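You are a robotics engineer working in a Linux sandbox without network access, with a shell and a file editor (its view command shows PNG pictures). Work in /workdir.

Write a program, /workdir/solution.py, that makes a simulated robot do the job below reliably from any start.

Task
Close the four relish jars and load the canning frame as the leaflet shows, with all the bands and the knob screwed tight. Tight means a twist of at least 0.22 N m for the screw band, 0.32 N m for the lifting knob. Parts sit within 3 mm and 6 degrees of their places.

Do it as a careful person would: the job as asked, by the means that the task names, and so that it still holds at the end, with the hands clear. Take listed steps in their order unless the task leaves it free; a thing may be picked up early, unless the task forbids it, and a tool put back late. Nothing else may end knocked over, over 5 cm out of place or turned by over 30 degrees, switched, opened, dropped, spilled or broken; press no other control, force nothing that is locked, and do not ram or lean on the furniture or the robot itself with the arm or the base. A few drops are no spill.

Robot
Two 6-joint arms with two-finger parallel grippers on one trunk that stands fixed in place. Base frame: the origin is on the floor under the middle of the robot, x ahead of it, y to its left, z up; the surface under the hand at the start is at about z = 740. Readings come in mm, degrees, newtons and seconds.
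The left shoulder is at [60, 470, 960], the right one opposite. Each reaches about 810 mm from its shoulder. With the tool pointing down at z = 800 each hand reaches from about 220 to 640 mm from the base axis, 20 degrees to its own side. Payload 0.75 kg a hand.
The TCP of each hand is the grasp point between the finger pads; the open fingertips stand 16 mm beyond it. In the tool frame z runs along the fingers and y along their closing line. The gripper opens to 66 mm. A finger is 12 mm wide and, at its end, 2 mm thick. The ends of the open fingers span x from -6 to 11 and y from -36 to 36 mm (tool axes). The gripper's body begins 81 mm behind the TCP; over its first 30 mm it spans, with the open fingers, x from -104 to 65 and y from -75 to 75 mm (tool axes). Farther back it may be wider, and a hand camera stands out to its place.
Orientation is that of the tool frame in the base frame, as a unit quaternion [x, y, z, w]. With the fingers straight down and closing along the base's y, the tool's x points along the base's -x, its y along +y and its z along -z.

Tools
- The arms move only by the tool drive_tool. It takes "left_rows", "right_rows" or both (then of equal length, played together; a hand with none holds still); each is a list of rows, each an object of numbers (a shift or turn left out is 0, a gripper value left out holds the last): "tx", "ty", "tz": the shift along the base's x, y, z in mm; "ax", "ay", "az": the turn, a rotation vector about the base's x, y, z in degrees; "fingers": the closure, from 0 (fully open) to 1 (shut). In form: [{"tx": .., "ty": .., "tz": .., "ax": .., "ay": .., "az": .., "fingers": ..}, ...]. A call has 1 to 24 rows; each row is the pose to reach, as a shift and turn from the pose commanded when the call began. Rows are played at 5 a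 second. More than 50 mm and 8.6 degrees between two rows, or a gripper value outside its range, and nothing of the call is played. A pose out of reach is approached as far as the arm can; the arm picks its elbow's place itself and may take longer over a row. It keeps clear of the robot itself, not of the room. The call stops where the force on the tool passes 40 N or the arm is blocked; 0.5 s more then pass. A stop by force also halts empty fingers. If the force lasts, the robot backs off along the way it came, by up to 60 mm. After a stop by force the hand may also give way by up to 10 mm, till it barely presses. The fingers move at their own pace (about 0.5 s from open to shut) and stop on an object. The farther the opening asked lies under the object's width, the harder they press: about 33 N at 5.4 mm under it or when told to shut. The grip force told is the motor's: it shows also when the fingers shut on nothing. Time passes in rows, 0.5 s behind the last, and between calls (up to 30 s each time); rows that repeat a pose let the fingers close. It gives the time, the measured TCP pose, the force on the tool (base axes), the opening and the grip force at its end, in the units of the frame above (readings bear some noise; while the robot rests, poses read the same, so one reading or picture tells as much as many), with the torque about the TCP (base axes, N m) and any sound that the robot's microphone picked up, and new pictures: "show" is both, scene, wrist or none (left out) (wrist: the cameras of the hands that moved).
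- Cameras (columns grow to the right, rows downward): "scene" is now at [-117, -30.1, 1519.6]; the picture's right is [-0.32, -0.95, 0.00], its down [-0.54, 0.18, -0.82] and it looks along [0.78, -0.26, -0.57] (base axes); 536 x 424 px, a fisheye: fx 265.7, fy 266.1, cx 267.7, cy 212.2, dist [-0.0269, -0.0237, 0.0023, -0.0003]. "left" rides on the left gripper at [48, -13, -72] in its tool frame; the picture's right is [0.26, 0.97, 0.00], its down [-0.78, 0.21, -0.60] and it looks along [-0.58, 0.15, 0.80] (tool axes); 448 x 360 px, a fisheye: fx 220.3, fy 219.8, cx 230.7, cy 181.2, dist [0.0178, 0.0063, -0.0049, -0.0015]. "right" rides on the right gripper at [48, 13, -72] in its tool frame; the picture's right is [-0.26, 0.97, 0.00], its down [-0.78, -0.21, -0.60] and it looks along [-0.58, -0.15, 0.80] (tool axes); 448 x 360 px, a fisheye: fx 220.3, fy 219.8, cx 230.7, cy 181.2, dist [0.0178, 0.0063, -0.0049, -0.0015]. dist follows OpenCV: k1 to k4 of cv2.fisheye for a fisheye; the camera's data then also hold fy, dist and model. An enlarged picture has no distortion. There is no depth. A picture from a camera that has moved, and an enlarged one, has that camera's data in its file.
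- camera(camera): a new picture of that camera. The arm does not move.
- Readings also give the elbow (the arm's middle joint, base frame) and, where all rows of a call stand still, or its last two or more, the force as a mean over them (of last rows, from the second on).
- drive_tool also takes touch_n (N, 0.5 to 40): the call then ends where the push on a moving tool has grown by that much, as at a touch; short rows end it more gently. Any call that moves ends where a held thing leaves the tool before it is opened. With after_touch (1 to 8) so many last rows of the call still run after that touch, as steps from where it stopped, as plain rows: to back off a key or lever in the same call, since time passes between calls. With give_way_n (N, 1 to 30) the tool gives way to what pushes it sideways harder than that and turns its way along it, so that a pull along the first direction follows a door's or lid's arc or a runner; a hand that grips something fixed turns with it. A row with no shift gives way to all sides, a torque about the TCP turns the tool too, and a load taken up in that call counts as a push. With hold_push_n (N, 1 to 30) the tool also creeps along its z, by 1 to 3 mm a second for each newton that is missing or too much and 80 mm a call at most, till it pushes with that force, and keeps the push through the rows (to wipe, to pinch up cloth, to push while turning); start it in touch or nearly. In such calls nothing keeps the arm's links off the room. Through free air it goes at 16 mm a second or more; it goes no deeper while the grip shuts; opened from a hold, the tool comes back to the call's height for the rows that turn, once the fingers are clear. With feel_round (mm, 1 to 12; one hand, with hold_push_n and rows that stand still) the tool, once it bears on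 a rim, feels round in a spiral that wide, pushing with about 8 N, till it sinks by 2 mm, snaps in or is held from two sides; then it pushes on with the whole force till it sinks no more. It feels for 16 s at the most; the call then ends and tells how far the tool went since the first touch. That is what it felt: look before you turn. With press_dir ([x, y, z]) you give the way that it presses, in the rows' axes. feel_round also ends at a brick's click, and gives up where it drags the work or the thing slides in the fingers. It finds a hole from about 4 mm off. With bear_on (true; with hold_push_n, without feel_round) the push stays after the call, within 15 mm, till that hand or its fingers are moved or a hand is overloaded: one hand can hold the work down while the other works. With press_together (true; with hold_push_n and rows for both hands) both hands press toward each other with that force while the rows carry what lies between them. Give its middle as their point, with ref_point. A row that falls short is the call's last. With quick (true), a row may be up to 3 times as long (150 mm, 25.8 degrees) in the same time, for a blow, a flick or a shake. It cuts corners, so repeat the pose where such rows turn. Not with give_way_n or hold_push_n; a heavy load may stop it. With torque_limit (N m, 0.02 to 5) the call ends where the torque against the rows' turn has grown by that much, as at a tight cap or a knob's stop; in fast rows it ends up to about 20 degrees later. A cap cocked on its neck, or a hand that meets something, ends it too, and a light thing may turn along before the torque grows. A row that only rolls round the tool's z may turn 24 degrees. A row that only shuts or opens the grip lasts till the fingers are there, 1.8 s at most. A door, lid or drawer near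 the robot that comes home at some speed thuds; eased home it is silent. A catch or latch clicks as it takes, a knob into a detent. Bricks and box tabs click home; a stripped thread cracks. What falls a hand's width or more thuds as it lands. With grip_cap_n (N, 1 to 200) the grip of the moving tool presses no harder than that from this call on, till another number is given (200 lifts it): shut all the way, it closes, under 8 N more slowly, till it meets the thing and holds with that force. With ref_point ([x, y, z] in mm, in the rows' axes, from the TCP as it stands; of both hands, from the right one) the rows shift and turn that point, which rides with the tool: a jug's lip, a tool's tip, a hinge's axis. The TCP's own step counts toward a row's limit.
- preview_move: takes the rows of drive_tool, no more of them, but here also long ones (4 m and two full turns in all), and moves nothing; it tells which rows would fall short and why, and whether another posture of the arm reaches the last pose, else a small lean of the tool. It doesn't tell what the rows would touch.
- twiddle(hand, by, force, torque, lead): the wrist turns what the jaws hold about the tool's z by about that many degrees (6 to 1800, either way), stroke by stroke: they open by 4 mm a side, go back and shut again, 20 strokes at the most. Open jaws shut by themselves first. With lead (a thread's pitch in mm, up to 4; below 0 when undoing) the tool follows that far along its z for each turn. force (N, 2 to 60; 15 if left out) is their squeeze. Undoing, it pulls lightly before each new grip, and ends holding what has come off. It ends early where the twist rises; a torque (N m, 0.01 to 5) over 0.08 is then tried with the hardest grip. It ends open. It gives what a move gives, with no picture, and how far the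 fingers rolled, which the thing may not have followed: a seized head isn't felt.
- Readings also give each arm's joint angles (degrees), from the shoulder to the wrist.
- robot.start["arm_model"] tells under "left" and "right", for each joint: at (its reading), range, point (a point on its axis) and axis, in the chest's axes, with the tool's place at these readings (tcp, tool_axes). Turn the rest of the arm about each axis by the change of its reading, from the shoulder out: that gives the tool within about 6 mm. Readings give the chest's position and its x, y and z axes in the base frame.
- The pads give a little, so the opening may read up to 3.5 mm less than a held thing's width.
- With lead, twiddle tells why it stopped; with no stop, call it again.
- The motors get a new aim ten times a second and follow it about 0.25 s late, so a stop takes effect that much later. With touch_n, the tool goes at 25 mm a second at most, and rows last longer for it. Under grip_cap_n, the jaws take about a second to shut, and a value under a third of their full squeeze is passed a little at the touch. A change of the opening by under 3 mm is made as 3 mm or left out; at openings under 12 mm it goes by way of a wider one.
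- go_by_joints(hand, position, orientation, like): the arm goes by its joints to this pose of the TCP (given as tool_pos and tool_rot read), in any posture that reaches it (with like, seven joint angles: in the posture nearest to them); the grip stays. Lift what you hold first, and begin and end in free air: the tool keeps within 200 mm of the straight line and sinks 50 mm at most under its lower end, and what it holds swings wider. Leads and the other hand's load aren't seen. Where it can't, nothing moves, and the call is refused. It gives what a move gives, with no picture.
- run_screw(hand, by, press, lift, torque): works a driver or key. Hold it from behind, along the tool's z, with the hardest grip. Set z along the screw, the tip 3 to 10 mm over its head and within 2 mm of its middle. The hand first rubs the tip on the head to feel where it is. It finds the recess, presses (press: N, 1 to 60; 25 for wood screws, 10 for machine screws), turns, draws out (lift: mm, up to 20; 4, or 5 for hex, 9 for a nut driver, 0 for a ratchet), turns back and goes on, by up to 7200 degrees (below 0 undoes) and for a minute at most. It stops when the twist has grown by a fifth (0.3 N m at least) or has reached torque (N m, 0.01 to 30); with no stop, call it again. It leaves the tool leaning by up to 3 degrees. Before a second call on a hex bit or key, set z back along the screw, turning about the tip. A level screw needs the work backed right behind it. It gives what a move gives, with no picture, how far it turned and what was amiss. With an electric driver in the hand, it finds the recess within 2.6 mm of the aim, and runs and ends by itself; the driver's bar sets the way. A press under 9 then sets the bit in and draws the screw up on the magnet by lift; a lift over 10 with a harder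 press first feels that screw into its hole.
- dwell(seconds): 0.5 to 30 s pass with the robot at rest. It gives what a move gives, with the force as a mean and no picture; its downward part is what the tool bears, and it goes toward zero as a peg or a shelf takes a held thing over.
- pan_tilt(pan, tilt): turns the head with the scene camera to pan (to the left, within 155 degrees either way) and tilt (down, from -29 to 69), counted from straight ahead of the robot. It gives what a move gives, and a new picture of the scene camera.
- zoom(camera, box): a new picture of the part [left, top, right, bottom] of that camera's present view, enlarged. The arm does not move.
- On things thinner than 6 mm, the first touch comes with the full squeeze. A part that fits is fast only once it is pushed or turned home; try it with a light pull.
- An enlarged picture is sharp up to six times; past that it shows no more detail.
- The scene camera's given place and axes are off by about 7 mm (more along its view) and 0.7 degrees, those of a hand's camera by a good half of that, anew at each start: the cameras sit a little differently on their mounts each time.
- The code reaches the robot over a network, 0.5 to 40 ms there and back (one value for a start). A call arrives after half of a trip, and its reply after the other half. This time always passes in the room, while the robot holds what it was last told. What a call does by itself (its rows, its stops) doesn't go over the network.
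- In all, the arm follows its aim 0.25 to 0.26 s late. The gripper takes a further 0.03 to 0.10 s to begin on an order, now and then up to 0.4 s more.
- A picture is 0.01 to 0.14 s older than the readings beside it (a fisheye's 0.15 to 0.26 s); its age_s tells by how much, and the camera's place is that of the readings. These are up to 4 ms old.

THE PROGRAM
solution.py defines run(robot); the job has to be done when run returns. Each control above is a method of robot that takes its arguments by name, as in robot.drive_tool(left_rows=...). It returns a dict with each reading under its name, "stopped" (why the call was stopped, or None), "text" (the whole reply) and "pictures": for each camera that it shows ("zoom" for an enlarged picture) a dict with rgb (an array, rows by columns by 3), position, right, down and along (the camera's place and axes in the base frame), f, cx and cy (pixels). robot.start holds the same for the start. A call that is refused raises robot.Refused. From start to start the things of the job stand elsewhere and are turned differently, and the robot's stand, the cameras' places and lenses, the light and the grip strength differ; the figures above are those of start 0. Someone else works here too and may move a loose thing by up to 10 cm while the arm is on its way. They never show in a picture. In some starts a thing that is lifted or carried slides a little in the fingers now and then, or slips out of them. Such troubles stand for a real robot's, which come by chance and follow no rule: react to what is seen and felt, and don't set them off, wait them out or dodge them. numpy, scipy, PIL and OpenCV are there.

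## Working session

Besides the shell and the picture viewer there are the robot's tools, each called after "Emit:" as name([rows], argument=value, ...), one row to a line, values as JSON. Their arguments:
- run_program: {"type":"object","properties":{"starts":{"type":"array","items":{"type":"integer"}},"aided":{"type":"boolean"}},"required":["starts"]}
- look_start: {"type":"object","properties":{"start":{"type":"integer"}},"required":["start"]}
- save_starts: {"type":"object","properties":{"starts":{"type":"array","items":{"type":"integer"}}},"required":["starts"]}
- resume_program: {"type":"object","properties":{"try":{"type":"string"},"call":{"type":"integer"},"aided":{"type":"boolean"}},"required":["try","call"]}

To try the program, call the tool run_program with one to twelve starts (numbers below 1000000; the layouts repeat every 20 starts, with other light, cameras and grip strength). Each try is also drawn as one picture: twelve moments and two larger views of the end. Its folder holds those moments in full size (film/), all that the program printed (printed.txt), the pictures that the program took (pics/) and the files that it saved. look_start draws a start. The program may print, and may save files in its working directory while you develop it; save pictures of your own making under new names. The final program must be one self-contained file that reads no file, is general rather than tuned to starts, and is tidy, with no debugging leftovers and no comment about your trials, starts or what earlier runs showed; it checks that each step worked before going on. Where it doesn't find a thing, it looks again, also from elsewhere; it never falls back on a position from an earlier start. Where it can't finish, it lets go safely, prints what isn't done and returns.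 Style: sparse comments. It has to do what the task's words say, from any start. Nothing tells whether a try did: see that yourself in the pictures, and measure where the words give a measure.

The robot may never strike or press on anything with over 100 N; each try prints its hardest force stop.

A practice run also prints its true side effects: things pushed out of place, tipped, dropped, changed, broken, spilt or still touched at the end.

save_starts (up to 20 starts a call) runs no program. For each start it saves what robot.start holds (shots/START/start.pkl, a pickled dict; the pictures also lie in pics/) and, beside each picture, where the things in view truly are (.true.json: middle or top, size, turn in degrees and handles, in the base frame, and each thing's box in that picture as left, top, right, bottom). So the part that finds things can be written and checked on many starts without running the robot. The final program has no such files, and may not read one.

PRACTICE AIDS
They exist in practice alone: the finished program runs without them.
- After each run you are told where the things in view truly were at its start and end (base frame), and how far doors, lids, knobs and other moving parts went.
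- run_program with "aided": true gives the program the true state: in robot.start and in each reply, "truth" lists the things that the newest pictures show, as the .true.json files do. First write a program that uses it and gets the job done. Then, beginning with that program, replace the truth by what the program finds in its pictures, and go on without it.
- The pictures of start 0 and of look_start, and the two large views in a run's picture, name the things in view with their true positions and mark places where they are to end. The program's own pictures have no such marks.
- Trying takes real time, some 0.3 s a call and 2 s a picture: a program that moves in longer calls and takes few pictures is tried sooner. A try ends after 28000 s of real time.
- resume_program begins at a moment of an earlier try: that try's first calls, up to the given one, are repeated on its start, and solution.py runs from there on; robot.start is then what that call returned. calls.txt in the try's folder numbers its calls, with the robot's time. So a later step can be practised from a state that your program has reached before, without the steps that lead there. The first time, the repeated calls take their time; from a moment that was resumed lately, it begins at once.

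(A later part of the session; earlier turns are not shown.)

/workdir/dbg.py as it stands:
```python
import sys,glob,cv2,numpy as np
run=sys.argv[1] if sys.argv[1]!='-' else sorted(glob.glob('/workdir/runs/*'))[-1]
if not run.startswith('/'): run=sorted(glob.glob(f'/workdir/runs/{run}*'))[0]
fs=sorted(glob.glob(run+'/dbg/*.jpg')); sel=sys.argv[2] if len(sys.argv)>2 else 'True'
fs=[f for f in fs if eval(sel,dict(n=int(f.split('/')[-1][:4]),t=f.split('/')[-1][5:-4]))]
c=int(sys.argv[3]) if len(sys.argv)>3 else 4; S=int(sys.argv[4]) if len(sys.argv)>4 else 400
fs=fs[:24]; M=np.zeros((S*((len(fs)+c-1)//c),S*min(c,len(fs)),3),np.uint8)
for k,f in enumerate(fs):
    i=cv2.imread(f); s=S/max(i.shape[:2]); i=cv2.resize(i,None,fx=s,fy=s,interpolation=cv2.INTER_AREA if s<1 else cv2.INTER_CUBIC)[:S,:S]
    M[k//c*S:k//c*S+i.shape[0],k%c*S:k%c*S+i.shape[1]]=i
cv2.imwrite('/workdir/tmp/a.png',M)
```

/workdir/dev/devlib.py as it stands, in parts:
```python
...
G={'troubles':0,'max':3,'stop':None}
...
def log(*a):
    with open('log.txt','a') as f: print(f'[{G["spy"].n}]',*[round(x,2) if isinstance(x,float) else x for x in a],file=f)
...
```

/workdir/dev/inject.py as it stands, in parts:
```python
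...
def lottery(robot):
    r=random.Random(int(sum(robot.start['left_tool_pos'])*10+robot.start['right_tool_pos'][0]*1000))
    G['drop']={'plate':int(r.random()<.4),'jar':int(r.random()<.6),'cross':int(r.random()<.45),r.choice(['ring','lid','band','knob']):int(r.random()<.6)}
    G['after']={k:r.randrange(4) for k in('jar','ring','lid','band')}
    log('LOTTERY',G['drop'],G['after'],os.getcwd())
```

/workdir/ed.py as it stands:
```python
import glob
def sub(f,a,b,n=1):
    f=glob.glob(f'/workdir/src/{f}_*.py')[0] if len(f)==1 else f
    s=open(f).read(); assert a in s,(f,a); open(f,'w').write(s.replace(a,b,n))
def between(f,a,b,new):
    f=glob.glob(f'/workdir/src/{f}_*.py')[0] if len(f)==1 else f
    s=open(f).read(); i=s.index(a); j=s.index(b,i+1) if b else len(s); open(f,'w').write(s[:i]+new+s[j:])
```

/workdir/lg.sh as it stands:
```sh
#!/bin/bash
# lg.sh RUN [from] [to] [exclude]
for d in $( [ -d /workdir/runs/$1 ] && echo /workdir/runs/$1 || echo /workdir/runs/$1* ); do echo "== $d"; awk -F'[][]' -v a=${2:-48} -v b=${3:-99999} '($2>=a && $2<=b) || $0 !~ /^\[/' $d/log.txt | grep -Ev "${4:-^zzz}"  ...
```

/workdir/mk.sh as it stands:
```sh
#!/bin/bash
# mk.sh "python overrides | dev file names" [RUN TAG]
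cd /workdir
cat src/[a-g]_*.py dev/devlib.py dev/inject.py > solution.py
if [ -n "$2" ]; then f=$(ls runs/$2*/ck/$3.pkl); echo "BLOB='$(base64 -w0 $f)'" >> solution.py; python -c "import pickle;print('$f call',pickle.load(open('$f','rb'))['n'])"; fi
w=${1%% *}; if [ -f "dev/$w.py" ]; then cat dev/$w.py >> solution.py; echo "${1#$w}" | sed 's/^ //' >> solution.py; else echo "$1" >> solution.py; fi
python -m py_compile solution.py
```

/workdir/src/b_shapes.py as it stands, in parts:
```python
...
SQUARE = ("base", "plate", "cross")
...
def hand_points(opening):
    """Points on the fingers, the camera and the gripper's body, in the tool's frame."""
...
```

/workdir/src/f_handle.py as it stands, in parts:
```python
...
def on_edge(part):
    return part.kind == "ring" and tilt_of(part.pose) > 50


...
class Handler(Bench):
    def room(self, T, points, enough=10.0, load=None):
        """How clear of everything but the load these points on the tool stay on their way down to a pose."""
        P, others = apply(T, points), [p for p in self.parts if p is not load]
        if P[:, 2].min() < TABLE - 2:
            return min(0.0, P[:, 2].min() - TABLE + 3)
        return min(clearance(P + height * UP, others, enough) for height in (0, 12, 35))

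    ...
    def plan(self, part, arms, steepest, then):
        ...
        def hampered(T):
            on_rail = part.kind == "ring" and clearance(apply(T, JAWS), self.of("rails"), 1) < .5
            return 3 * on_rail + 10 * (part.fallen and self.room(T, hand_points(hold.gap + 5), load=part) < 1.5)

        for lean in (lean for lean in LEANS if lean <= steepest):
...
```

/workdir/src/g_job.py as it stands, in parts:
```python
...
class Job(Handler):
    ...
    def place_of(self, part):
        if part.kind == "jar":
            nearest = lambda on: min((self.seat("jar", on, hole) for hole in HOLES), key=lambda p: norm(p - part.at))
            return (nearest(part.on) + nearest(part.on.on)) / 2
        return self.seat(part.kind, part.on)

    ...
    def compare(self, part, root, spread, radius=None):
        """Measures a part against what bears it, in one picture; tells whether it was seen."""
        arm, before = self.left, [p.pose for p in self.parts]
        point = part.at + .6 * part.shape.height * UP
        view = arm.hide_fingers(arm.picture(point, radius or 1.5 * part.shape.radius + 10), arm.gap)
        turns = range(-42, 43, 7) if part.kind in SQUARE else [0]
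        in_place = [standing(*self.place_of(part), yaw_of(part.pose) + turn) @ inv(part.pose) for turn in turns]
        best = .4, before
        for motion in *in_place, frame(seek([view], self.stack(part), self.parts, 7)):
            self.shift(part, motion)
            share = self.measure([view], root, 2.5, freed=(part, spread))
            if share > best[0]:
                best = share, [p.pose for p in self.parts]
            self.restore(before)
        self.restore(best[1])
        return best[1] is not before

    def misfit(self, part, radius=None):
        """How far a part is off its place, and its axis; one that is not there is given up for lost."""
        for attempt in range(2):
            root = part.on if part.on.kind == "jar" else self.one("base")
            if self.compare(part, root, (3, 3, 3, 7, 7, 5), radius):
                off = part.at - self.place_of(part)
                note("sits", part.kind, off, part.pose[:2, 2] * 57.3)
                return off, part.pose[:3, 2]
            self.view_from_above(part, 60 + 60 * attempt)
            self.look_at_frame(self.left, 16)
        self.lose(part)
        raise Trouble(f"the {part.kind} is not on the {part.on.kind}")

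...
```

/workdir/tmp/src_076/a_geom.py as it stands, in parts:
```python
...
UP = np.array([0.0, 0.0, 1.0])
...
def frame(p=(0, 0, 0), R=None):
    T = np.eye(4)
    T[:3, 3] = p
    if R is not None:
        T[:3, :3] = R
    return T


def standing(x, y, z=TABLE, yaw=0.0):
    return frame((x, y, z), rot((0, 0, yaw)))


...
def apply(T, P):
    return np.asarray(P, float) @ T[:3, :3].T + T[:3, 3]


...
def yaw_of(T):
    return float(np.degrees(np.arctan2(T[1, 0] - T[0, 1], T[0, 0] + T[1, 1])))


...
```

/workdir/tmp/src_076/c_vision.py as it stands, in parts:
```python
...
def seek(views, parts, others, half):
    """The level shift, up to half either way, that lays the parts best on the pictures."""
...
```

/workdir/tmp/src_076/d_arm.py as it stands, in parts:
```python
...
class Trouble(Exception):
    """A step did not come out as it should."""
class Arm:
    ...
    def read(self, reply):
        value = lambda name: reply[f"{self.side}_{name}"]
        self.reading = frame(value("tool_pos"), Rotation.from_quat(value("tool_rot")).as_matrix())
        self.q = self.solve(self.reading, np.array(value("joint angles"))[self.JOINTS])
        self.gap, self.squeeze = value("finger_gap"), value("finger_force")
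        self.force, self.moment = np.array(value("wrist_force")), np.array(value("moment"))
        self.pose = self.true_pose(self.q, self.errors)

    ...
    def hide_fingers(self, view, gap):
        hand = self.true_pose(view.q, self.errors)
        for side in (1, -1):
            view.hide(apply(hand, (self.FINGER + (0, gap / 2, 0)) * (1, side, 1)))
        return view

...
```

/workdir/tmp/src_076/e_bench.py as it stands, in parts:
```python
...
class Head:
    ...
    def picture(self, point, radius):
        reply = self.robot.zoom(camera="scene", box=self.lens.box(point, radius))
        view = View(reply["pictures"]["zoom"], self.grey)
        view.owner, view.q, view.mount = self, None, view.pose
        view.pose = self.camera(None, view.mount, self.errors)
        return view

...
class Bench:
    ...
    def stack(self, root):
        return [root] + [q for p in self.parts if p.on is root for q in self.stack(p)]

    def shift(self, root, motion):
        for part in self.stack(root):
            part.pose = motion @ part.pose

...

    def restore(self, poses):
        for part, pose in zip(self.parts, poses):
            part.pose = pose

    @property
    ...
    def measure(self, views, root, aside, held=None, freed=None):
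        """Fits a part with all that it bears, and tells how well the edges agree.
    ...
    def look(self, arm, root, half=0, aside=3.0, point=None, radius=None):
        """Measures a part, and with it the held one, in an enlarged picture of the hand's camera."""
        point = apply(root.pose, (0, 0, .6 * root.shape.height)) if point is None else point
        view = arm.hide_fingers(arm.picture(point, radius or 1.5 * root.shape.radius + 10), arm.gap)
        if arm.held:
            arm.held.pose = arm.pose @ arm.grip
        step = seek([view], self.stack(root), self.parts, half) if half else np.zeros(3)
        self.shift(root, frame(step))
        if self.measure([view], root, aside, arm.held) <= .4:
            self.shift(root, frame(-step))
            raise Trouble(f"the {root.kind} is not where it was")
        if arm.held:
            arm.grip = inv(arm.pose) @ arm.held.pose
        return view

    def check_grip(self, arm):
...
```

Emit:
resume_program(try="076_start128", call=770, aided=true)

```text
start 128: the program ran to its end; ended at 1146 s after 82 calls; force stops 0; side effects: none; picture: runs/078_start128/film.png
truly, at the start (base frame, mm): canning frame base middle [591.0, -68.0, 799.0], turned -86.0 degrees; jar spacer plate middle [576.0, 154.0, 765.0], turned -79.0 degrees; corn relish jar middle [487.0, 307.0, 778.0], turned 37.0 degrees; sealing ring middle [424.0, 158.0, 747.0], turned -89.0 degrees; jar lid middle [430.0, -292.0, 746.0], turned -80.0 degrees; corn relish jar middle [636.0, 339.0, 778.0], turned -53.0 degrees; sealing ring middle [427.0, 46.0, 750.0], turned -94.0 degrees; jar lid middle [485.0, -410.0, 746.0], turned 166.0 degrees; corn relish jar middle [733.0, 304.0, 778.0], turned 26.0 degrees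; sealing ring middle [425.0, -41.0, 750.0], turned -90.0 degrees; jar lid middle [393.0, -395.0, 746.0], turned 54.0 degrees; corn relish jar middle [400.0, 301.0, 778.0], turned -172.0 degrees; sealing ring middle [405.0, -137.0, 746.0], turned -91.0 degrees; jar lid middle [620.0, -577.0, 746.0], turned -69.0 degrees; hold-down cross middle [624.0, -258.0, 749.0], turned -83.0 degrees; screw band middle [503.0, -221.0, 749.0], turned 94.0 degrees
truly, at the end (base frame, mm): canning frame base middle [463.0, 237.0, 799.0], turned -99.0 degrees; jar spacer plate middle [463.0, 236.0, 771.0], turned 171.0 degrees; corn relish jar middle [428.0, 283.0, 784.0], turned 36.0 degrees; sealing ring middle [414.0, 203.0, 820.0], turned -67.0 degrees; jar lid middle [430.0, -292.0, 746.0], turned -80.0 degrees; corn relish jar middle [496.0, 189.0, 784.0], turned -164.0 degrees; sealing ring middle [496.0, 189.0, 820.0], turned -104.0 degrees; jar lid middle [485.0, -410.0, 746.0], turned 166.0 degrees; corn relish jar middle [508.0, 269.0, 784.0], turned 115.0 degrees; sealing ring middle [429.0, 283.0, 820.0], turned -98.0 degrees; jar lid middle [393.0, -395.0, 746.0], turned 54.0 degrees; corn relish jar middle [415.0, 203.0, 784.0], turned -133.0 degrees; sealing ring middle [508.0, 270.0, 820.0], turned 74.0 degrees; jar lid middle [620.0, -577.0, 746.0], turned -69.0 degrees; hold-down cross middle [624.0, -258.0, 749.0], turned -83.0 degrees; screw band middle [503.0, -221.0, 749.0], turned 94.0 degrees
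began 16:36:34
773 trouble the ring is not where it was
last ring4 real 220
ended 16:40:14
```

```bash
cd /workdir && ./lg.sh 077_start122 372 440 'JUDGE|^ |peck|home' | cut -c1-170; ./lg.sh 078_start128 770 830 'JUDGE|^ |peck|home' | cut -c1-170; python - <<'E'
import cv2,glob,numpy as np
fs=sorted(glob.glob('runs/078_start128/dbg/*'))[:12]
ims=[cv2.resize(cv2.imread(f),(320,320)) for f in fs]
ims+=[ims[0]*0]*(-len(ims)%4)
cv2.imwrite('tmp/a.png',np.vstack([np.hstack(ims[i:i+4]) for i in range(0,len(ims),4)]))
E
```

```text
== /workdir/runs/077_start122
[372] fetch jar [597.4 195.3 763.6] left False G(-15,15,-117.12301243447216,0.0)
[375] m jar 0.94 [-0.9 -1.2 4.3 0.3] err [1.3 1.9 -0.2] tilt 90/90
[377] m jar 0.92 [-0. 0.4 -0. -0. ] err [1.3 2.3 -0.3] tilt 90/90
[381] at grasp jar G(-15,15,-117.12301243447216,0.0) [-0.4 0.2 0.3] [-2.2 1.8 1.4]
[384] grip jar 0.94 [-0.1 -0.2 0.9 -0. ] err [1.7 1.9 0.8] tilt 91/90 [-45.2 -0.1 4.5]
[384] grip jar 0.95 [-0.1 -0.2 0.9 -0. ] err [1.7 1.9 0.8] tilt 91/90 [-45.2 -0.1 4.5]
[390] set down jar [-0.6 0.5 1.1] [-5.1 4.6 9.1]
[393] TROUBLE the jar had to be set down on its side ['place_jar', 'fetch', 'set_down']
[400] stock [1, 3, 4, 1, 4, 1, 4, 1]
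[407] HUNT jar [527.3 193.2 777.5] 0.85 [527. 195.9 770.5] tilt 91 err [2.5 2.2 1.8] tilt 91/90
[407] fetch jar [527. 195.9 770.5] left False G(0,35,0.42213256607795296,0.0)
[409] m jar 0.90 [1. 1. -2.8 0.3] err [2.4 4.1 -0.1] tilt 90/90
[411] m jar 0.87 [-0.1 0.2 1.1 0.1] err [2.2 4.2 0.9] tilt 90/90
[416] at grasp jar G(0,35,0.42213256607795296,0.0) [-0.3 0.8 -0.4] [-3.2 3.4 1.3]
[419] grip jar 0.79 [-0.5 0.7 -2.5 -0.2] err [1.6 3.4 1.2] tilt 88/88 [-35.8 0.8 40.7]
[419] grip jar 0.79 [-0.5 0.7 -2.5 -0.2] err [1.6 3.4 1.2] tilt 88/88 [-35.8 0.8 40.7]
[426] set down jar [0.2 0.4 -0.3] [-5.7 4.9 4.9]
[431] fetch jar [492.8 194.9 740. ] left True G(-15,0,0,103.80270924383971)
[434] m jar 0.85 [-0.4 -0.1 0.3 -0.2] err [2.8 2.9 -0.2]
[436] m jar 0.83 [-0. 0.5 1. 0.2] err [2.7 3.4 0.5]
== /workdir/runs/078_start128
[770] fetch ring [528.5 291.1 797.9] left False G(165,25,-124.86811511774121,-204.38198478853744)
[773] m ring 0.00 [0. 0. 0. 0.] err [-2.8 6.1 2.1] tilt 83/84
[773] TROUBLE the ring is not where it was ['place_ring', 'fetch', 'take', 'close_on', '<lambda>', 'look']
[780] stock [1, 4, 4, 1, 3, 1, 4, 1]
[787] HUNT ring [530.2 292.1 798.1] 0.96 [531.8 292.5 798.8] tilt 96 err [-3. 5.6 2.6] tilt 96/84
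[787] fetch ring [528.3 290.6 798.4] left False G(165,20,58.7900575119079,-79.48496212200172)
[790] m ring 0.91 [-0.6 -0.1 -2.2 0.5] err [-3.6 5.4 0.4] tilt 84/84
[792] m ring 0.92 [0.2 -0.2 0.2 -0.1] err [-3.3 5.2 0.6] tilt 84/84
[796] at grasp ring G(165,20,58.7900575119079,-79.48496212200172) [-0.5 0.2 0.2] [-0.7 0.6 1.4]
[799] grip ring 0.77 [0. 0.2 -0.2 7.5] err [-3.1 5.6 2. ] tilt 94/94 [26.4 -5.8 20.8]
[799] grip ring 0.80 [-10.2 7.8 -14.9 5.2] err [-13.3 13.1 -12.7] tilt 93/94 [19.4 -3.1 38.7]
[809] set down ring [-0.3 0.3 -6.8] [-4. 1. 7.4]
[812] fetch ring [489.9 409.2 740. ] left True G(15,0,0,26.501714850918933)
[814] m ring 0.97 [-0.2 0.2 -0.9 0. ] err [-3.6 4.6 -0.9] tilt 1/0
[816] m ring 0.99 [0.2 -0.1 1.3 -0. ] err [-3.5 4.5 0.4] tilt 2/0
[822] at grasp ring G(15,0,0,26.501714850918933) [0.1 0.1 -0.2] [-1.2 -0.2 3.2]
[825] grip ring 1.00 [0.1 0.1 0.1 0. ] err [-2.9 4.4 0.8] tilt 2/0 [2.7 -21.5 15.9]
[825] grip ring 1.00 [0.2 0.1 -0.2 -0. ] err [-2.8 4.3 0.5] tilt 2/0 [2.7 -21.6 16.2]
[828] grip ring 0.98 [1.4 0.1 0.6 0. ] err [-1.6 5.1 1.6] tilt 10/10 [2.5 -20.1 15.5]
[828] grip ring 1.00 [1.4 0. -0.1 0. ] err [-1.5 5. 0.9] tilt 9/10 [2.4 -20.2 16.2]
[829] m jar 0.66 [0.7 0.4 0.9 0. ] err [-1.9 5.6 0.4] | held 0.91 [0.1 0.1 0.2] err [-1.5 5.2 1.8] tilt 10/10
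```

View /workdir/tmp/a.png

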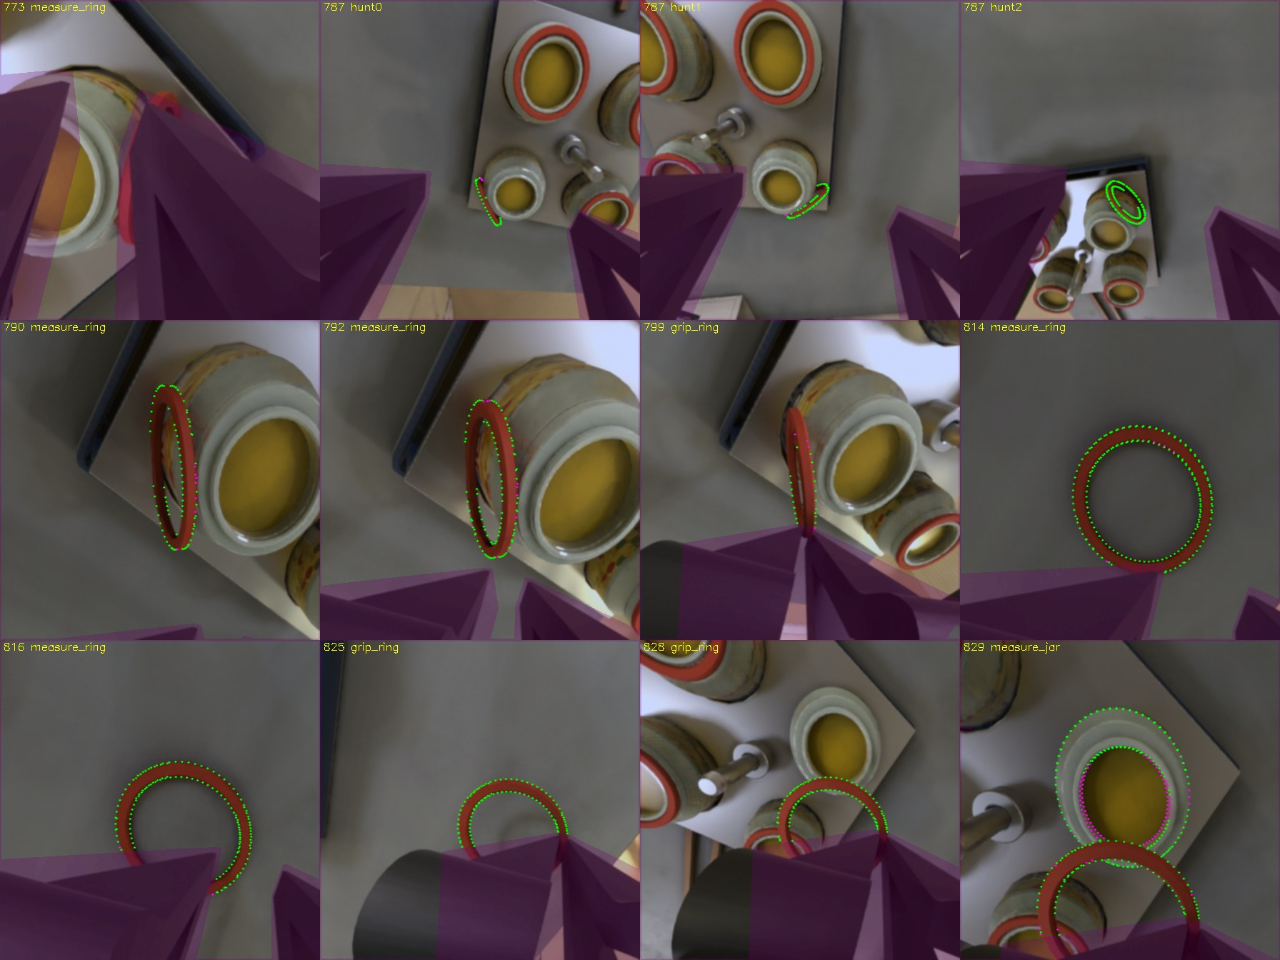

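```bash
cd /workdir && cat > tmp/e3.py <<'E'
from ed import *
sub('f','''            return 3 * on_rail + 10 * (part.fallen and self.room(T, hand_points(hold.gap + 5), load=part) < 1.5)
''','''            hidden = on_edge(part) and apply(inv(T), part.middle)[0] < 0
            cramped = part.fallen and self.room(T, hand_points(hold.gap + 5), load=part) < 1.5
            return 3 * on_rail + 8 * hidden + 10 * cramped
''')
E
PYTHONPATH=. python tmp/e3.py; ./lg.sh 076_start120 325 425 'JUDGE|^ |home|grip' | cut -c1-150;  ./lg.sh 076_start127 85 150 'JUDGE|^ |grip' | cut -c1-150
```

```text
== /workdir/runs/076_start120
[330] peck jar [2. 1.5] [1.7 2.3 31.4] [-0.5 -0.2 8. ]
[337] peck jar [-1.5 2. ] [-1.4 1.5 31.2] [1.1 -0.1 14.2]
[345] peck jar [2.5 0.5] [2.9 0.3 31.4] [0.4 -0.3 11.8]
[351] peck jar [1.5 -2.5] [2.5 -2.9 31.5] [0.1 0. 13.7]
[355] peck jar [-3. 0.] [-2.7 0.5 31.8] [-1.2 0.6 5.9]
[361] peck jar [0. 3.] [1.4 2.4 31.2] [0.4 -0.1 15.4]
[366] peck jar [-0.5 3. ] [0.2 2.9 31.8] [-1.7 -0.8 10.7]
[371] peck jar [-3. -1.5] [-3.1 -0.9 31.7] [1.4 0.3 6.7]
[376] peck jar [-2.5 -2.5] [-2.5 -3. 31.6] [-1.9 -0.1 8.5]
[384] peck jar [-2. 3.] [-1.7 3.6 31.7] [-0.2 1.8 8.7]
[392] peck jar [3.5 -1.5] [3.3 -1.4 31.6] [-0.9 0.7 10.1]
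[393] TROUBLE the jar does not go in ['place_jar', 'insert']
[399] set down jar [0.4 -0.2 1.8] [-1.5 1.1 6.9]
[409] stock [1, 4, 4, 1, 4, 1, 4, 1]
[409] fetch jar [492.4 190.2 740. ] left True G(-30,0,0,0)
[412] m jar 0.88 [-0.5 0.2 0.5 -1. ] err [4.2 2.2 0. ]
[414] m jar 0.87 [-0.4 -0.4 -0.1 -0.1] err [3.8 1.9 -0.6]
[420] at grasp jar G(-30,0,0,0) [0.5 0.1 0. ] [-0.1 0. 1. ]
== /workdir/runs/076_start127
[85] m plate 0.76 [-0. -0.2 0.3 0. ] err [2.8 -3.1 0.3] yaw -0.3
[91] at grasp plate G(-15,20,0,0) [-0.2 0.5 0.3] [1. 0.3 1.4]
[98] m base 0.99 [-0.6 0.3 1.2 -0.3] err [-0.1 -2.2 1.2] yaw -0.5 | held 0.78 [0.2 -0.4 0.1] err [-0.2 -1.4 1.1] yaw -1.2
[100] m base 0.98 [-0.2 -0.4 1.6 0.1] err [-0.2 -2.6 1.6] yaw -0.4 | held 0.79 [-0.1 -0.2 -0.1] err [-0.4 -2.1 0.9] tilt 1/1 yaw -0.6
[109] peck plate [0. 0.] [-0.2 0.3 72.8] [-1.9 0.3 -0.8]
[116] home plate [-0.1 -0.1 1. ] [-7.1 4.6 6.4]
[120] m plate 0.14 [-2.5 0.9 -5.3 3.6] err [0.6 -2.1 -5.4] tilt 6/0 yaw -38.4
[120] m plate 0.14 [-0.5 0.7 -2.9 2.9] err [0.9 -2.4 -2.9] tilt 2/0 yaw -32.1
[120] m plate 0.17 [0.5 0.4 -1.3 1.2] err [1.4 -2. -1.3] tilt 1/0 yaw -26.8
[120] m plate 0.16 [-1.9 1. 0.5 -3.8] err [-0.4 -1.7 0.5] tilt 2/0 yaw -24.9
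[120] m plate 0.89 [-0.4 0.8 1.9 13.9] err [0.4 -1.8 1.9] yaw -0.1
[120] m plate 0.89 [-0.4 0.8 1.9 6.9] err [0.4 -1.8 1.9] yaw -0.1
[120] m plate 0.89 [-0.4 0.8 1.9 -0.1] err [0.4 -1.8 1.9] yaw -0.1
[120] m plate 0.89 [-0.4 0.8 1.9 -7.1] err [0.4 -1.8 1.9] yaw -0.1
[120] m plate 0.87 [-0.4 0.8 1.9 -14.1] err [0.4 -1.8 1.9] yaw -0.1
[120] m plate 0.19 [-0.7 1. 1.2 2.4] err [0.1 -1.8 1.2] yaw 23.3
[120] m plate 0.18 [2.7 -0.7 -0.5 -2.2] err [2.3 -2.7 -0.5] tilt 3/0 yaw 25.8
[120] m plate 0.19 [1.1 0.1 -4.1 -2.5] err [2.2 -2.5 -4.1] tilt 1/0 yaw 32.5
[120] m plate 0.15 [2.5 -0.4 -6.4 -2.9] err [3.5 -2.8 -6.4] tilt 1/0 yaw 39.1
[120] m plate 0.89 [-1. 0.6 1.9 -0.1] err [0.4 -1.8 1.9] yaw -0.1
[120] sits plate [-0.6 0.3 1.6] [0.2 0.1]
[120] plate yaw -6.68
[120] TROUBLE the plate does not sit as it should ['check_plate', 'detach']
[127] stock [1, 4, 4, 1, 4, 1, 4, 1]
[127] fetch plate [556.6 94.1 750.9] left True G(-30,20,0,0)
[130] m plate 0.85 [2.2 -0.3 -4.1 0. ] err [0.1 -2.1 0.8] yaw -0.2
[132] m plate 0.77 [-0. -0.1 0.3 0. ] err [0.1 -2.2 1.1] yaw -0.1
[136] at grasp plate G(-30,20,0,0) [-0.2 0.6 -1.6] [-0.4 0.6 0.1]
[142] m base 1.00 [-1.6 0.1 1.2 -0.4] err [0. -1.9 1.2] yaw -1.3 | held 0.79 [0.1 0.1 -0. ] err [-0.2 -2.3 0.8] tilt 1/1 yaw -0.5
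[144] m base 1.00 [-0.1 -0.4 1.5 -0.1] err [-0.1 -2.3 1.5] yaw -1.4 | held 0.79 [-0.1 -0.2 0.1] err [-0.7 -1.7 1.3] tilt 1/1 yaw -0.1
```

```bash
cd /workdir && ./lg.sh 076_start120 195 300 'JUDGE|^ |home' | cut -c1-150; ./lg.sh 076_start120 420 450 'JUDGE|^ |home|grip' | cut -c1-150; python dbg.py 076_start120 "270<n<290 or 424<n<434" 4 320
```

```text
== /workdir/runs/076_start120
[199] peck jar [0. 0.] [1.5 -1.5 16.2] [1.3 -0.3 -0.1]
[207] m jar 0.92 [1.1 -1.3 1.2 -1.6] err [4.2 1.4 0.7] tilt 1/0
[207] m jar 0.93 [-0.8 0.5 1.1 -0.7] err [4.2 1.4 0.6] tilt 1/0
[207] sits jar [0.7 -0.8 -0.6] [0.5 -0.5]
[207] CHECKPOINT jar2 clock 294.4 real 597
[207] drag [550.6 250.2 740. ] [-60. 80. 0.] left G(-30,0,0,0) [array([30, 0, 0]), array([-60., 80., 0.])]
[209] m base 0.77 [0.1 0.8 0.8 0. ] err [3.4 1.9 0.8] yaw -0.2
[211] m base 0.78 [-0.3 0.3 0.7 0. ] err [3.3 2.3 0.7] yaw -0.2
[216] at grasp base G(-30,0,0,0) [-0.4 -0.2 -0.8] [-1.7 0.8 0.7]
[218] dragged [-4.1 -2.1 0.1] [-13.7 4.2 3. ]
[219] dragged [-1.6 -2.2 -0.1] [-4.8 0.4 4.9]
[221] dragged [1.1 -3.7 -0. ] [7.6 -4.3 -3.1]
[221] dragged [1.1 -3.7 -0. ] [7.6 -4.3 -3.1]
[225] m base 0.41 [2. 2.3 0.6 2.8] err [-3.5 -4.4 0.6] yaw -8.4
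[225] fetch jar [649.2 397.3 740. ] left False G(0,10,0,0)
[227] m jar 0.88 [-0.7 -0.1 0.1 -0.6] err [2.6 3. -0.4]
[229] m jar 0.89 [0.7 -0.4 0.8 -1.8] err [3.3 2.6 0.3]
[235] at grasp jar G(0,10,0,0) [-0.2 0.1 0.3] [0.9 -0.9 1.6]
[238] grip jar 0.80 [-0.3 0.3 2.1 -0. ] err [3.9 2.3 1.1] tilt 1/1 [11.5 0.3 57.4]
[238] grip jar 0.80 [-0.3 0.3 2.1 0. ] err [3.9 2.3 1.1] tilt 1/1 [11.5 0.3 57.4]
[244] set down jar [1.7 0.4 1.8] [-6.6 -0.3 14. ]
[248] fetch jar [619.3 455.6 740. ] left True G(0,0,0,0)
[250] m jar 0.90 [0.1 0.1 0.3 -0.2] err [3.4 2.6 -0.2]
[252] m jar 0.84 [-0.4 0.3 -1. 0. ] err [3. 2.8 -1.5]
[258] at grasp jar G(0,0,0,0) [-1. -0.3 -1. ] [-1.2 -0.1 0.3]
[261] grip jar 0.83 [0.5 0.3 2.5 0. ] err [2.7 2.2 1.8] tilt 1/1 [1.4 0.3 56.6]
[261] grip jar 0.83 [0.5 0.2 2.5 0. ] err [2.7 2.2 1.9] tilt 1/1 [1.4 0.3 56.5]
[263] grip jar 0.83 [0. -0.1 0.2 0. ] err [3.4 1.9 2.1] tilt 1/1 [1.3 0.2 56.3]
[263] grip jar 0.83 [0. -0.1 0.2 0.1] err [3.4 1.9 2.1] tilt 1/1 [1.3 0.2 56.3]
[264] m base 0.30 [-0.6 1.1 0.8 -1.8] err [-3.9 10.6 0.8] yaw -10.3 | held 0.84 [-0.1 -0.1 0.1] err [3.4 1.9 1.2] tilt 1/1
[266] grip jar 0.82 [0.3 0.3 -0.6 0. ] err [3.9 1.7 1. ] [1.1 0.5 56.9]
[266] grip jar 0.81 [0.4 0.3 -0.7 0. ] err [3.9 1.7 1. ] [1. 0.6 57. ]
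[267] m base 0.44 [-0.3 0.3 0.6 -0.3] err [-4.7 -2.2 0.6] yaw -8.7 | held 0.81 [0. 0.4 -0.1] err [3.9 1.8 0.9]
[269] m base 0.39 [0.1 -0.1 0.5 0. ] err [-4.7 -2.3 0.5] yaw -8.7 | held 0.79 [0.1 -0.2 -0.1] err [4.2 1.7 1.4]
[272] peck jar [0. 0.] [1.6 -0.8 31.2] [-0.1 1.8 8.9]
[278] peck jar [0. 0.] [0.6 0.5 30.9] [-1.8 0.9 8.1]
[283] peck jar [-1. 0.] [0.9 0.1 30.9] [0.5 0.1 14.2]
[288] peck jar [-1. 0.] [0. -0.8 30.9] [0.7 -0.6 6.9]
[293] peck jar [-1. 0.5] [-0.7 -0.2 31.2] [0.1 1.3 10.3]
[299] peck jar [-1. 1.5] [-0. 1.2 31.3] [-0.4 -0.1 8.2]
== /workdir/runs/076_start120
[420] at grasp jar G(-30,0,0,0) [0.5 0.1 0. ] [-0.1 0. 1. ]
[426] m base 0.87 [-0.1 -0.7 1.4 0.2] err [3.8 3. 1.4] yaw -0.1 | held 0.84 [-0.1 -0.1 -0.1] err [3.8 1.7 1.1] tilt 1/1
[429] m base 0.71 [0.4 0.2 1. 0.2] err [3.9 3.2 1. ] yaw 0.1 | held 0.82 [-0.3 -0.3 -0.3] err [4.2 2.1 1.3] tilt 1/0
[431] m base 0.65 [-0.6 -0.2 0.6 -0.1] err [3.6 3. 0.6] yaw -0.0 | held 0.79 [0.2 -0.3 -0. ] err [3.8 2.1 0.8]
[437] peck jar [0. 0.] [-0. -0.2 15.4] [-0.1 -0.7 -0.2]
[445] m jar 0.86 [-0.1 -0.4 0.8 -0.8] err [4.2 1.9 0.3]
[445] m jar 0.85 [-0.2 0.1 0.8 -0.5] err [4.2 1.9 0.3]
[445] sits jar [0. -0. -0.4] [-0.2 0.2]
[445] CHECKPOINT jar3 clock 527.7 real 848
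[445] fetch jar [733.1 357.3 740. ] left False G(0,30,0,0)
[447] m jar 0.87 [-0.9 0.3 1. -4. ] err [3.4 3.5 0.5]
[449] m jar 0.89 [0.1 -0.2 1.2 -2.3] err [3.4 3.3 0.7]
```

View /workdir/tmp/a.png

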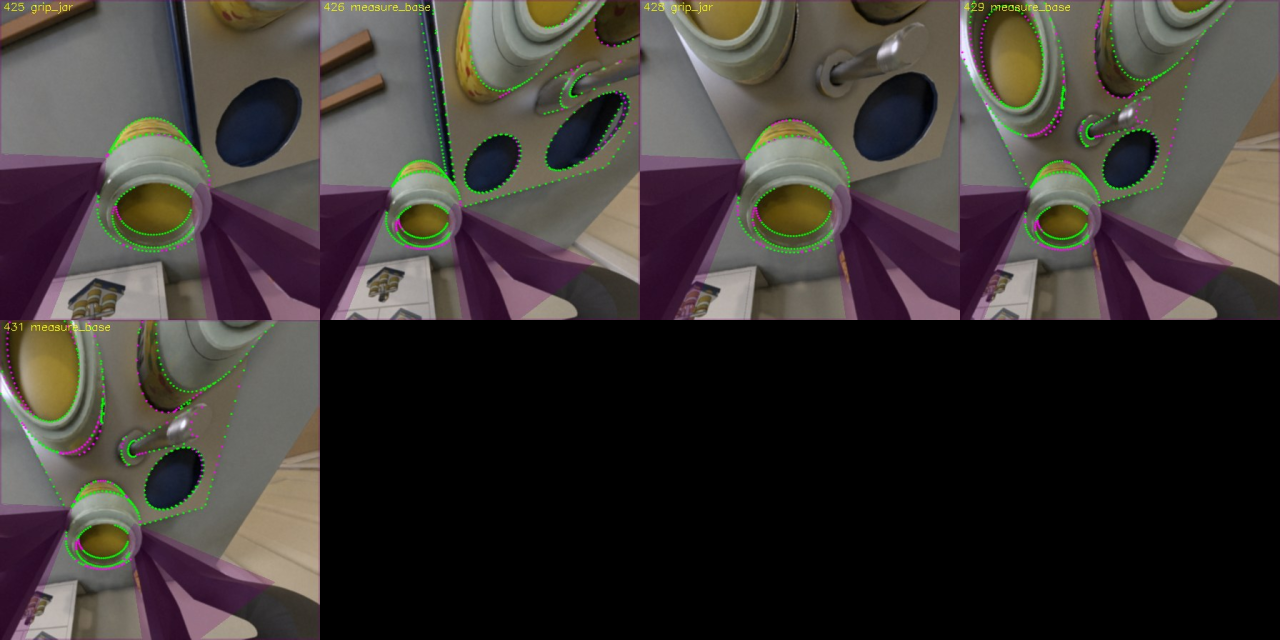

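```bash
cd /workdir && cat > tmp/e4.py <<'E'
from ed import *
sub('e','''    def restore(self, poses):
        for part, pose in zip(self.parts, poses):
            part.pose = pose
''','''    def likeliest(self, part, motions, rate, enough=1.0):
        """Rates a part after each of these motions and keeps the best outcome; tells whether any was fair."""
        before, best = [p.pose for p in self.parts], (.4, None)
        for motion in motions:
            self.shift(part, motion)
            best = max(best, (rate(), [p.pose for p in self.parts]), key=lambda outcome: outcome[0])
            self.restore(before)
            if best[0] > enough:
                break
        self.restore(best[1] or before)
        return best[1] is not None

    def restore(self, poses):
        for part, pose in zip(self.parts, poses):
            part.pose = pose
''')
between('e','''        step = seek([view], self.stack(root), self.parts, half) if half else np.zeros(3)''','''        if arm.held:
            arm.grip''','''
        def rate():
            if half:
                self.shift(root, frame(seek([view], self.stack(root), self.parts, half)))
            return self.measure([view], root, aside, arm.held)

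        turns = (0, 8, -8, 16, -16) if half and root.kind in SQUARE else (0,)
        if not self.likeliest(root, [standing(*root.at, turn) @ frame(-root.at) for turn in turns], rate, .6):
            raise Trouble(f"the {root.kind} is not where it was")
''')
sub('e','''            arm.grip = inv(arm.pose) @ arm.held.pose
        return view
''','''            arm.grip = inv(arm.pose) @ arm.held.pose
''')
between('g','''        arm, before = self.left, [p.pose for p in self.parts]
        point = part.at + .6''','''    def misfit''','''        arm, point = self.left, part.at + .6 * part.shape.height * UP
        view = arm.hide_fingers(arm.picture(point, radius or 1.5 * part.shape.radius + 10), arm.gap)
        turns = range(-42, 43, 7) if part.kind in SQUARE else [0]
        motions = [standing(*self.place_of(part), yaw_of(part.pose) + turn) @ inv(part.pose) for turn in turns]
        motions.append(frame(seek([view], self.stack(part), self.parts, 7)))
        return self.likeliest(part, motions, lambda: self.measure([view], root, 2.5, freed=(part, spread)))

''')
E
PYTHONPATH=. python tmp/e4.py; grep -n "self.look(\|sight_jar\|sight_post" src/*.py | head -20; sed -n '/    def look(self/,/    def check_grip/p' src/e_bench.py
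python - <<'E'
s=open('/workdir/dev/inject.py').read()
i=s.index("    G['drop']={'plate'"); j=s.index("    G['after']")
s=s[:i]+"    G['drop']={'plate':int(r.random()<.1),'jar':int(r.random()<.5),'ring':r.choice([0,1,1,2]),'lid':int(r.random()<.6),'band':int(r.random()<.3),'cross':int(r.random()<.6)}\n"+s[j:]
open('/workdir/dev/inject.py','w').write(s)
E
```

```text
src/f_handle.py:362:            grip = self.close_on(arm, part, grasp, lambda half: self.look(arm, part, half, 3 + half / 4))
src/f_handle.py:477:        self.look(arm, base, half, aside or 3 + half / 4, base.at + 60 * UP, 130)
src/g_job.py:177:    def sight_jar(self, jar):
src/g_job.py:178:        return lambda half, aside: self.look(self.left, jar, half, aside, jar.at + 78 * UP, 48)
src/g_job.py:180:    def sight_post(self, half, aside):
src/g_job.py:182:        self.look(self.left, base, half, aside, base.at + 95 * UP, 75)
src/g_job.py:235:        point = self.bring(lambda: seat() + 2 * far + 3.3 * UP, 6, self.sight_jar(jar), R=R)
src/g_job.py:304:        point = self.bring(seat, 6, self.sight_jar(jar))
src/g_job.py:329:        (self.sight_jar(part.on) if part.kind == "band" else self.sight_post)(4, 2)
src/g_job.py:361:        point = self.insert(self.bring(seat, 16.5, self.sight_jar(jar)), 16.5, 1.4)
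src/g_job.py:410:            self.sight_jar(jar)(4, 2)
src/g_job.py:427:        point = self.bring(seat, 27.5, self.sight_post, yaw)
src/g_job.py:443:            point = self.bring(seat, 9.5, self.sight_post, R=pointing(bearing(base.at - arm.shoulder), 0, -STROKE))
    def look(self, arm, root, half=0, aside=3.0, point=None, radius=None):
        """Measures a part, and with it the held one, in an enlarged picture of the hand's camera."""
        point = apply(root.pose, (0, 0, .6 * root.shape.height)) if point is None else point
        view = arm.hide_fingers(arm.picture(point, radius or 1.5 * root.shape.radius + 10), arm.gap)
        if arm.held:
            arm.held.pose = arm.pose @ arm.grip

        def rate():
            if half:
                self.shift(root, frame(seek([view], self.stack(root), self.parts, half)))
            return self.measure([view], root, aside, arm.held)

        turns = (0, 8, -8, 16, -16) if half and root.kind in SQUARE else (0,)
        if not self.likeliest(root, [standing(*root.at, turn) @ frame(-root.at) for turn in turns], rate, .6):
            raise Trouble(f"the {root.kind} is not where it was")
        if arm.held:
            arm.grip = inv(arm.pose) @ arm.held.pose

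    def check_grip(self, arm):
```

```bash
cd /workdir && python - <<'E'
import glob,re,numpy as np
S={'early':[],'late':[]}
for f in glob.glob('runs/076*/log.txt'):
    k='early'
    for l in open(f):
        if 'CHECKPOINT band4' in l: k='late'
        m=re.match(r'\[\d+\] measure base ([\d.]+)',l)
        if m: S[k].append(float(m[1]))
for k,v in S.items(): print(k,len(v),np.percentile(v,[0,1,5,25,50,90]))
E
cp -r src tmp/src_079; ./mk.sh "G['max']=18; G['lottery']=1"
```

```text
early 308 [0.17   0.3914 0.66   0.77   0.815  0.96  ]
late 80 [0.65   0.6579 0.6795 0.71   0.73   0.78  ]
```

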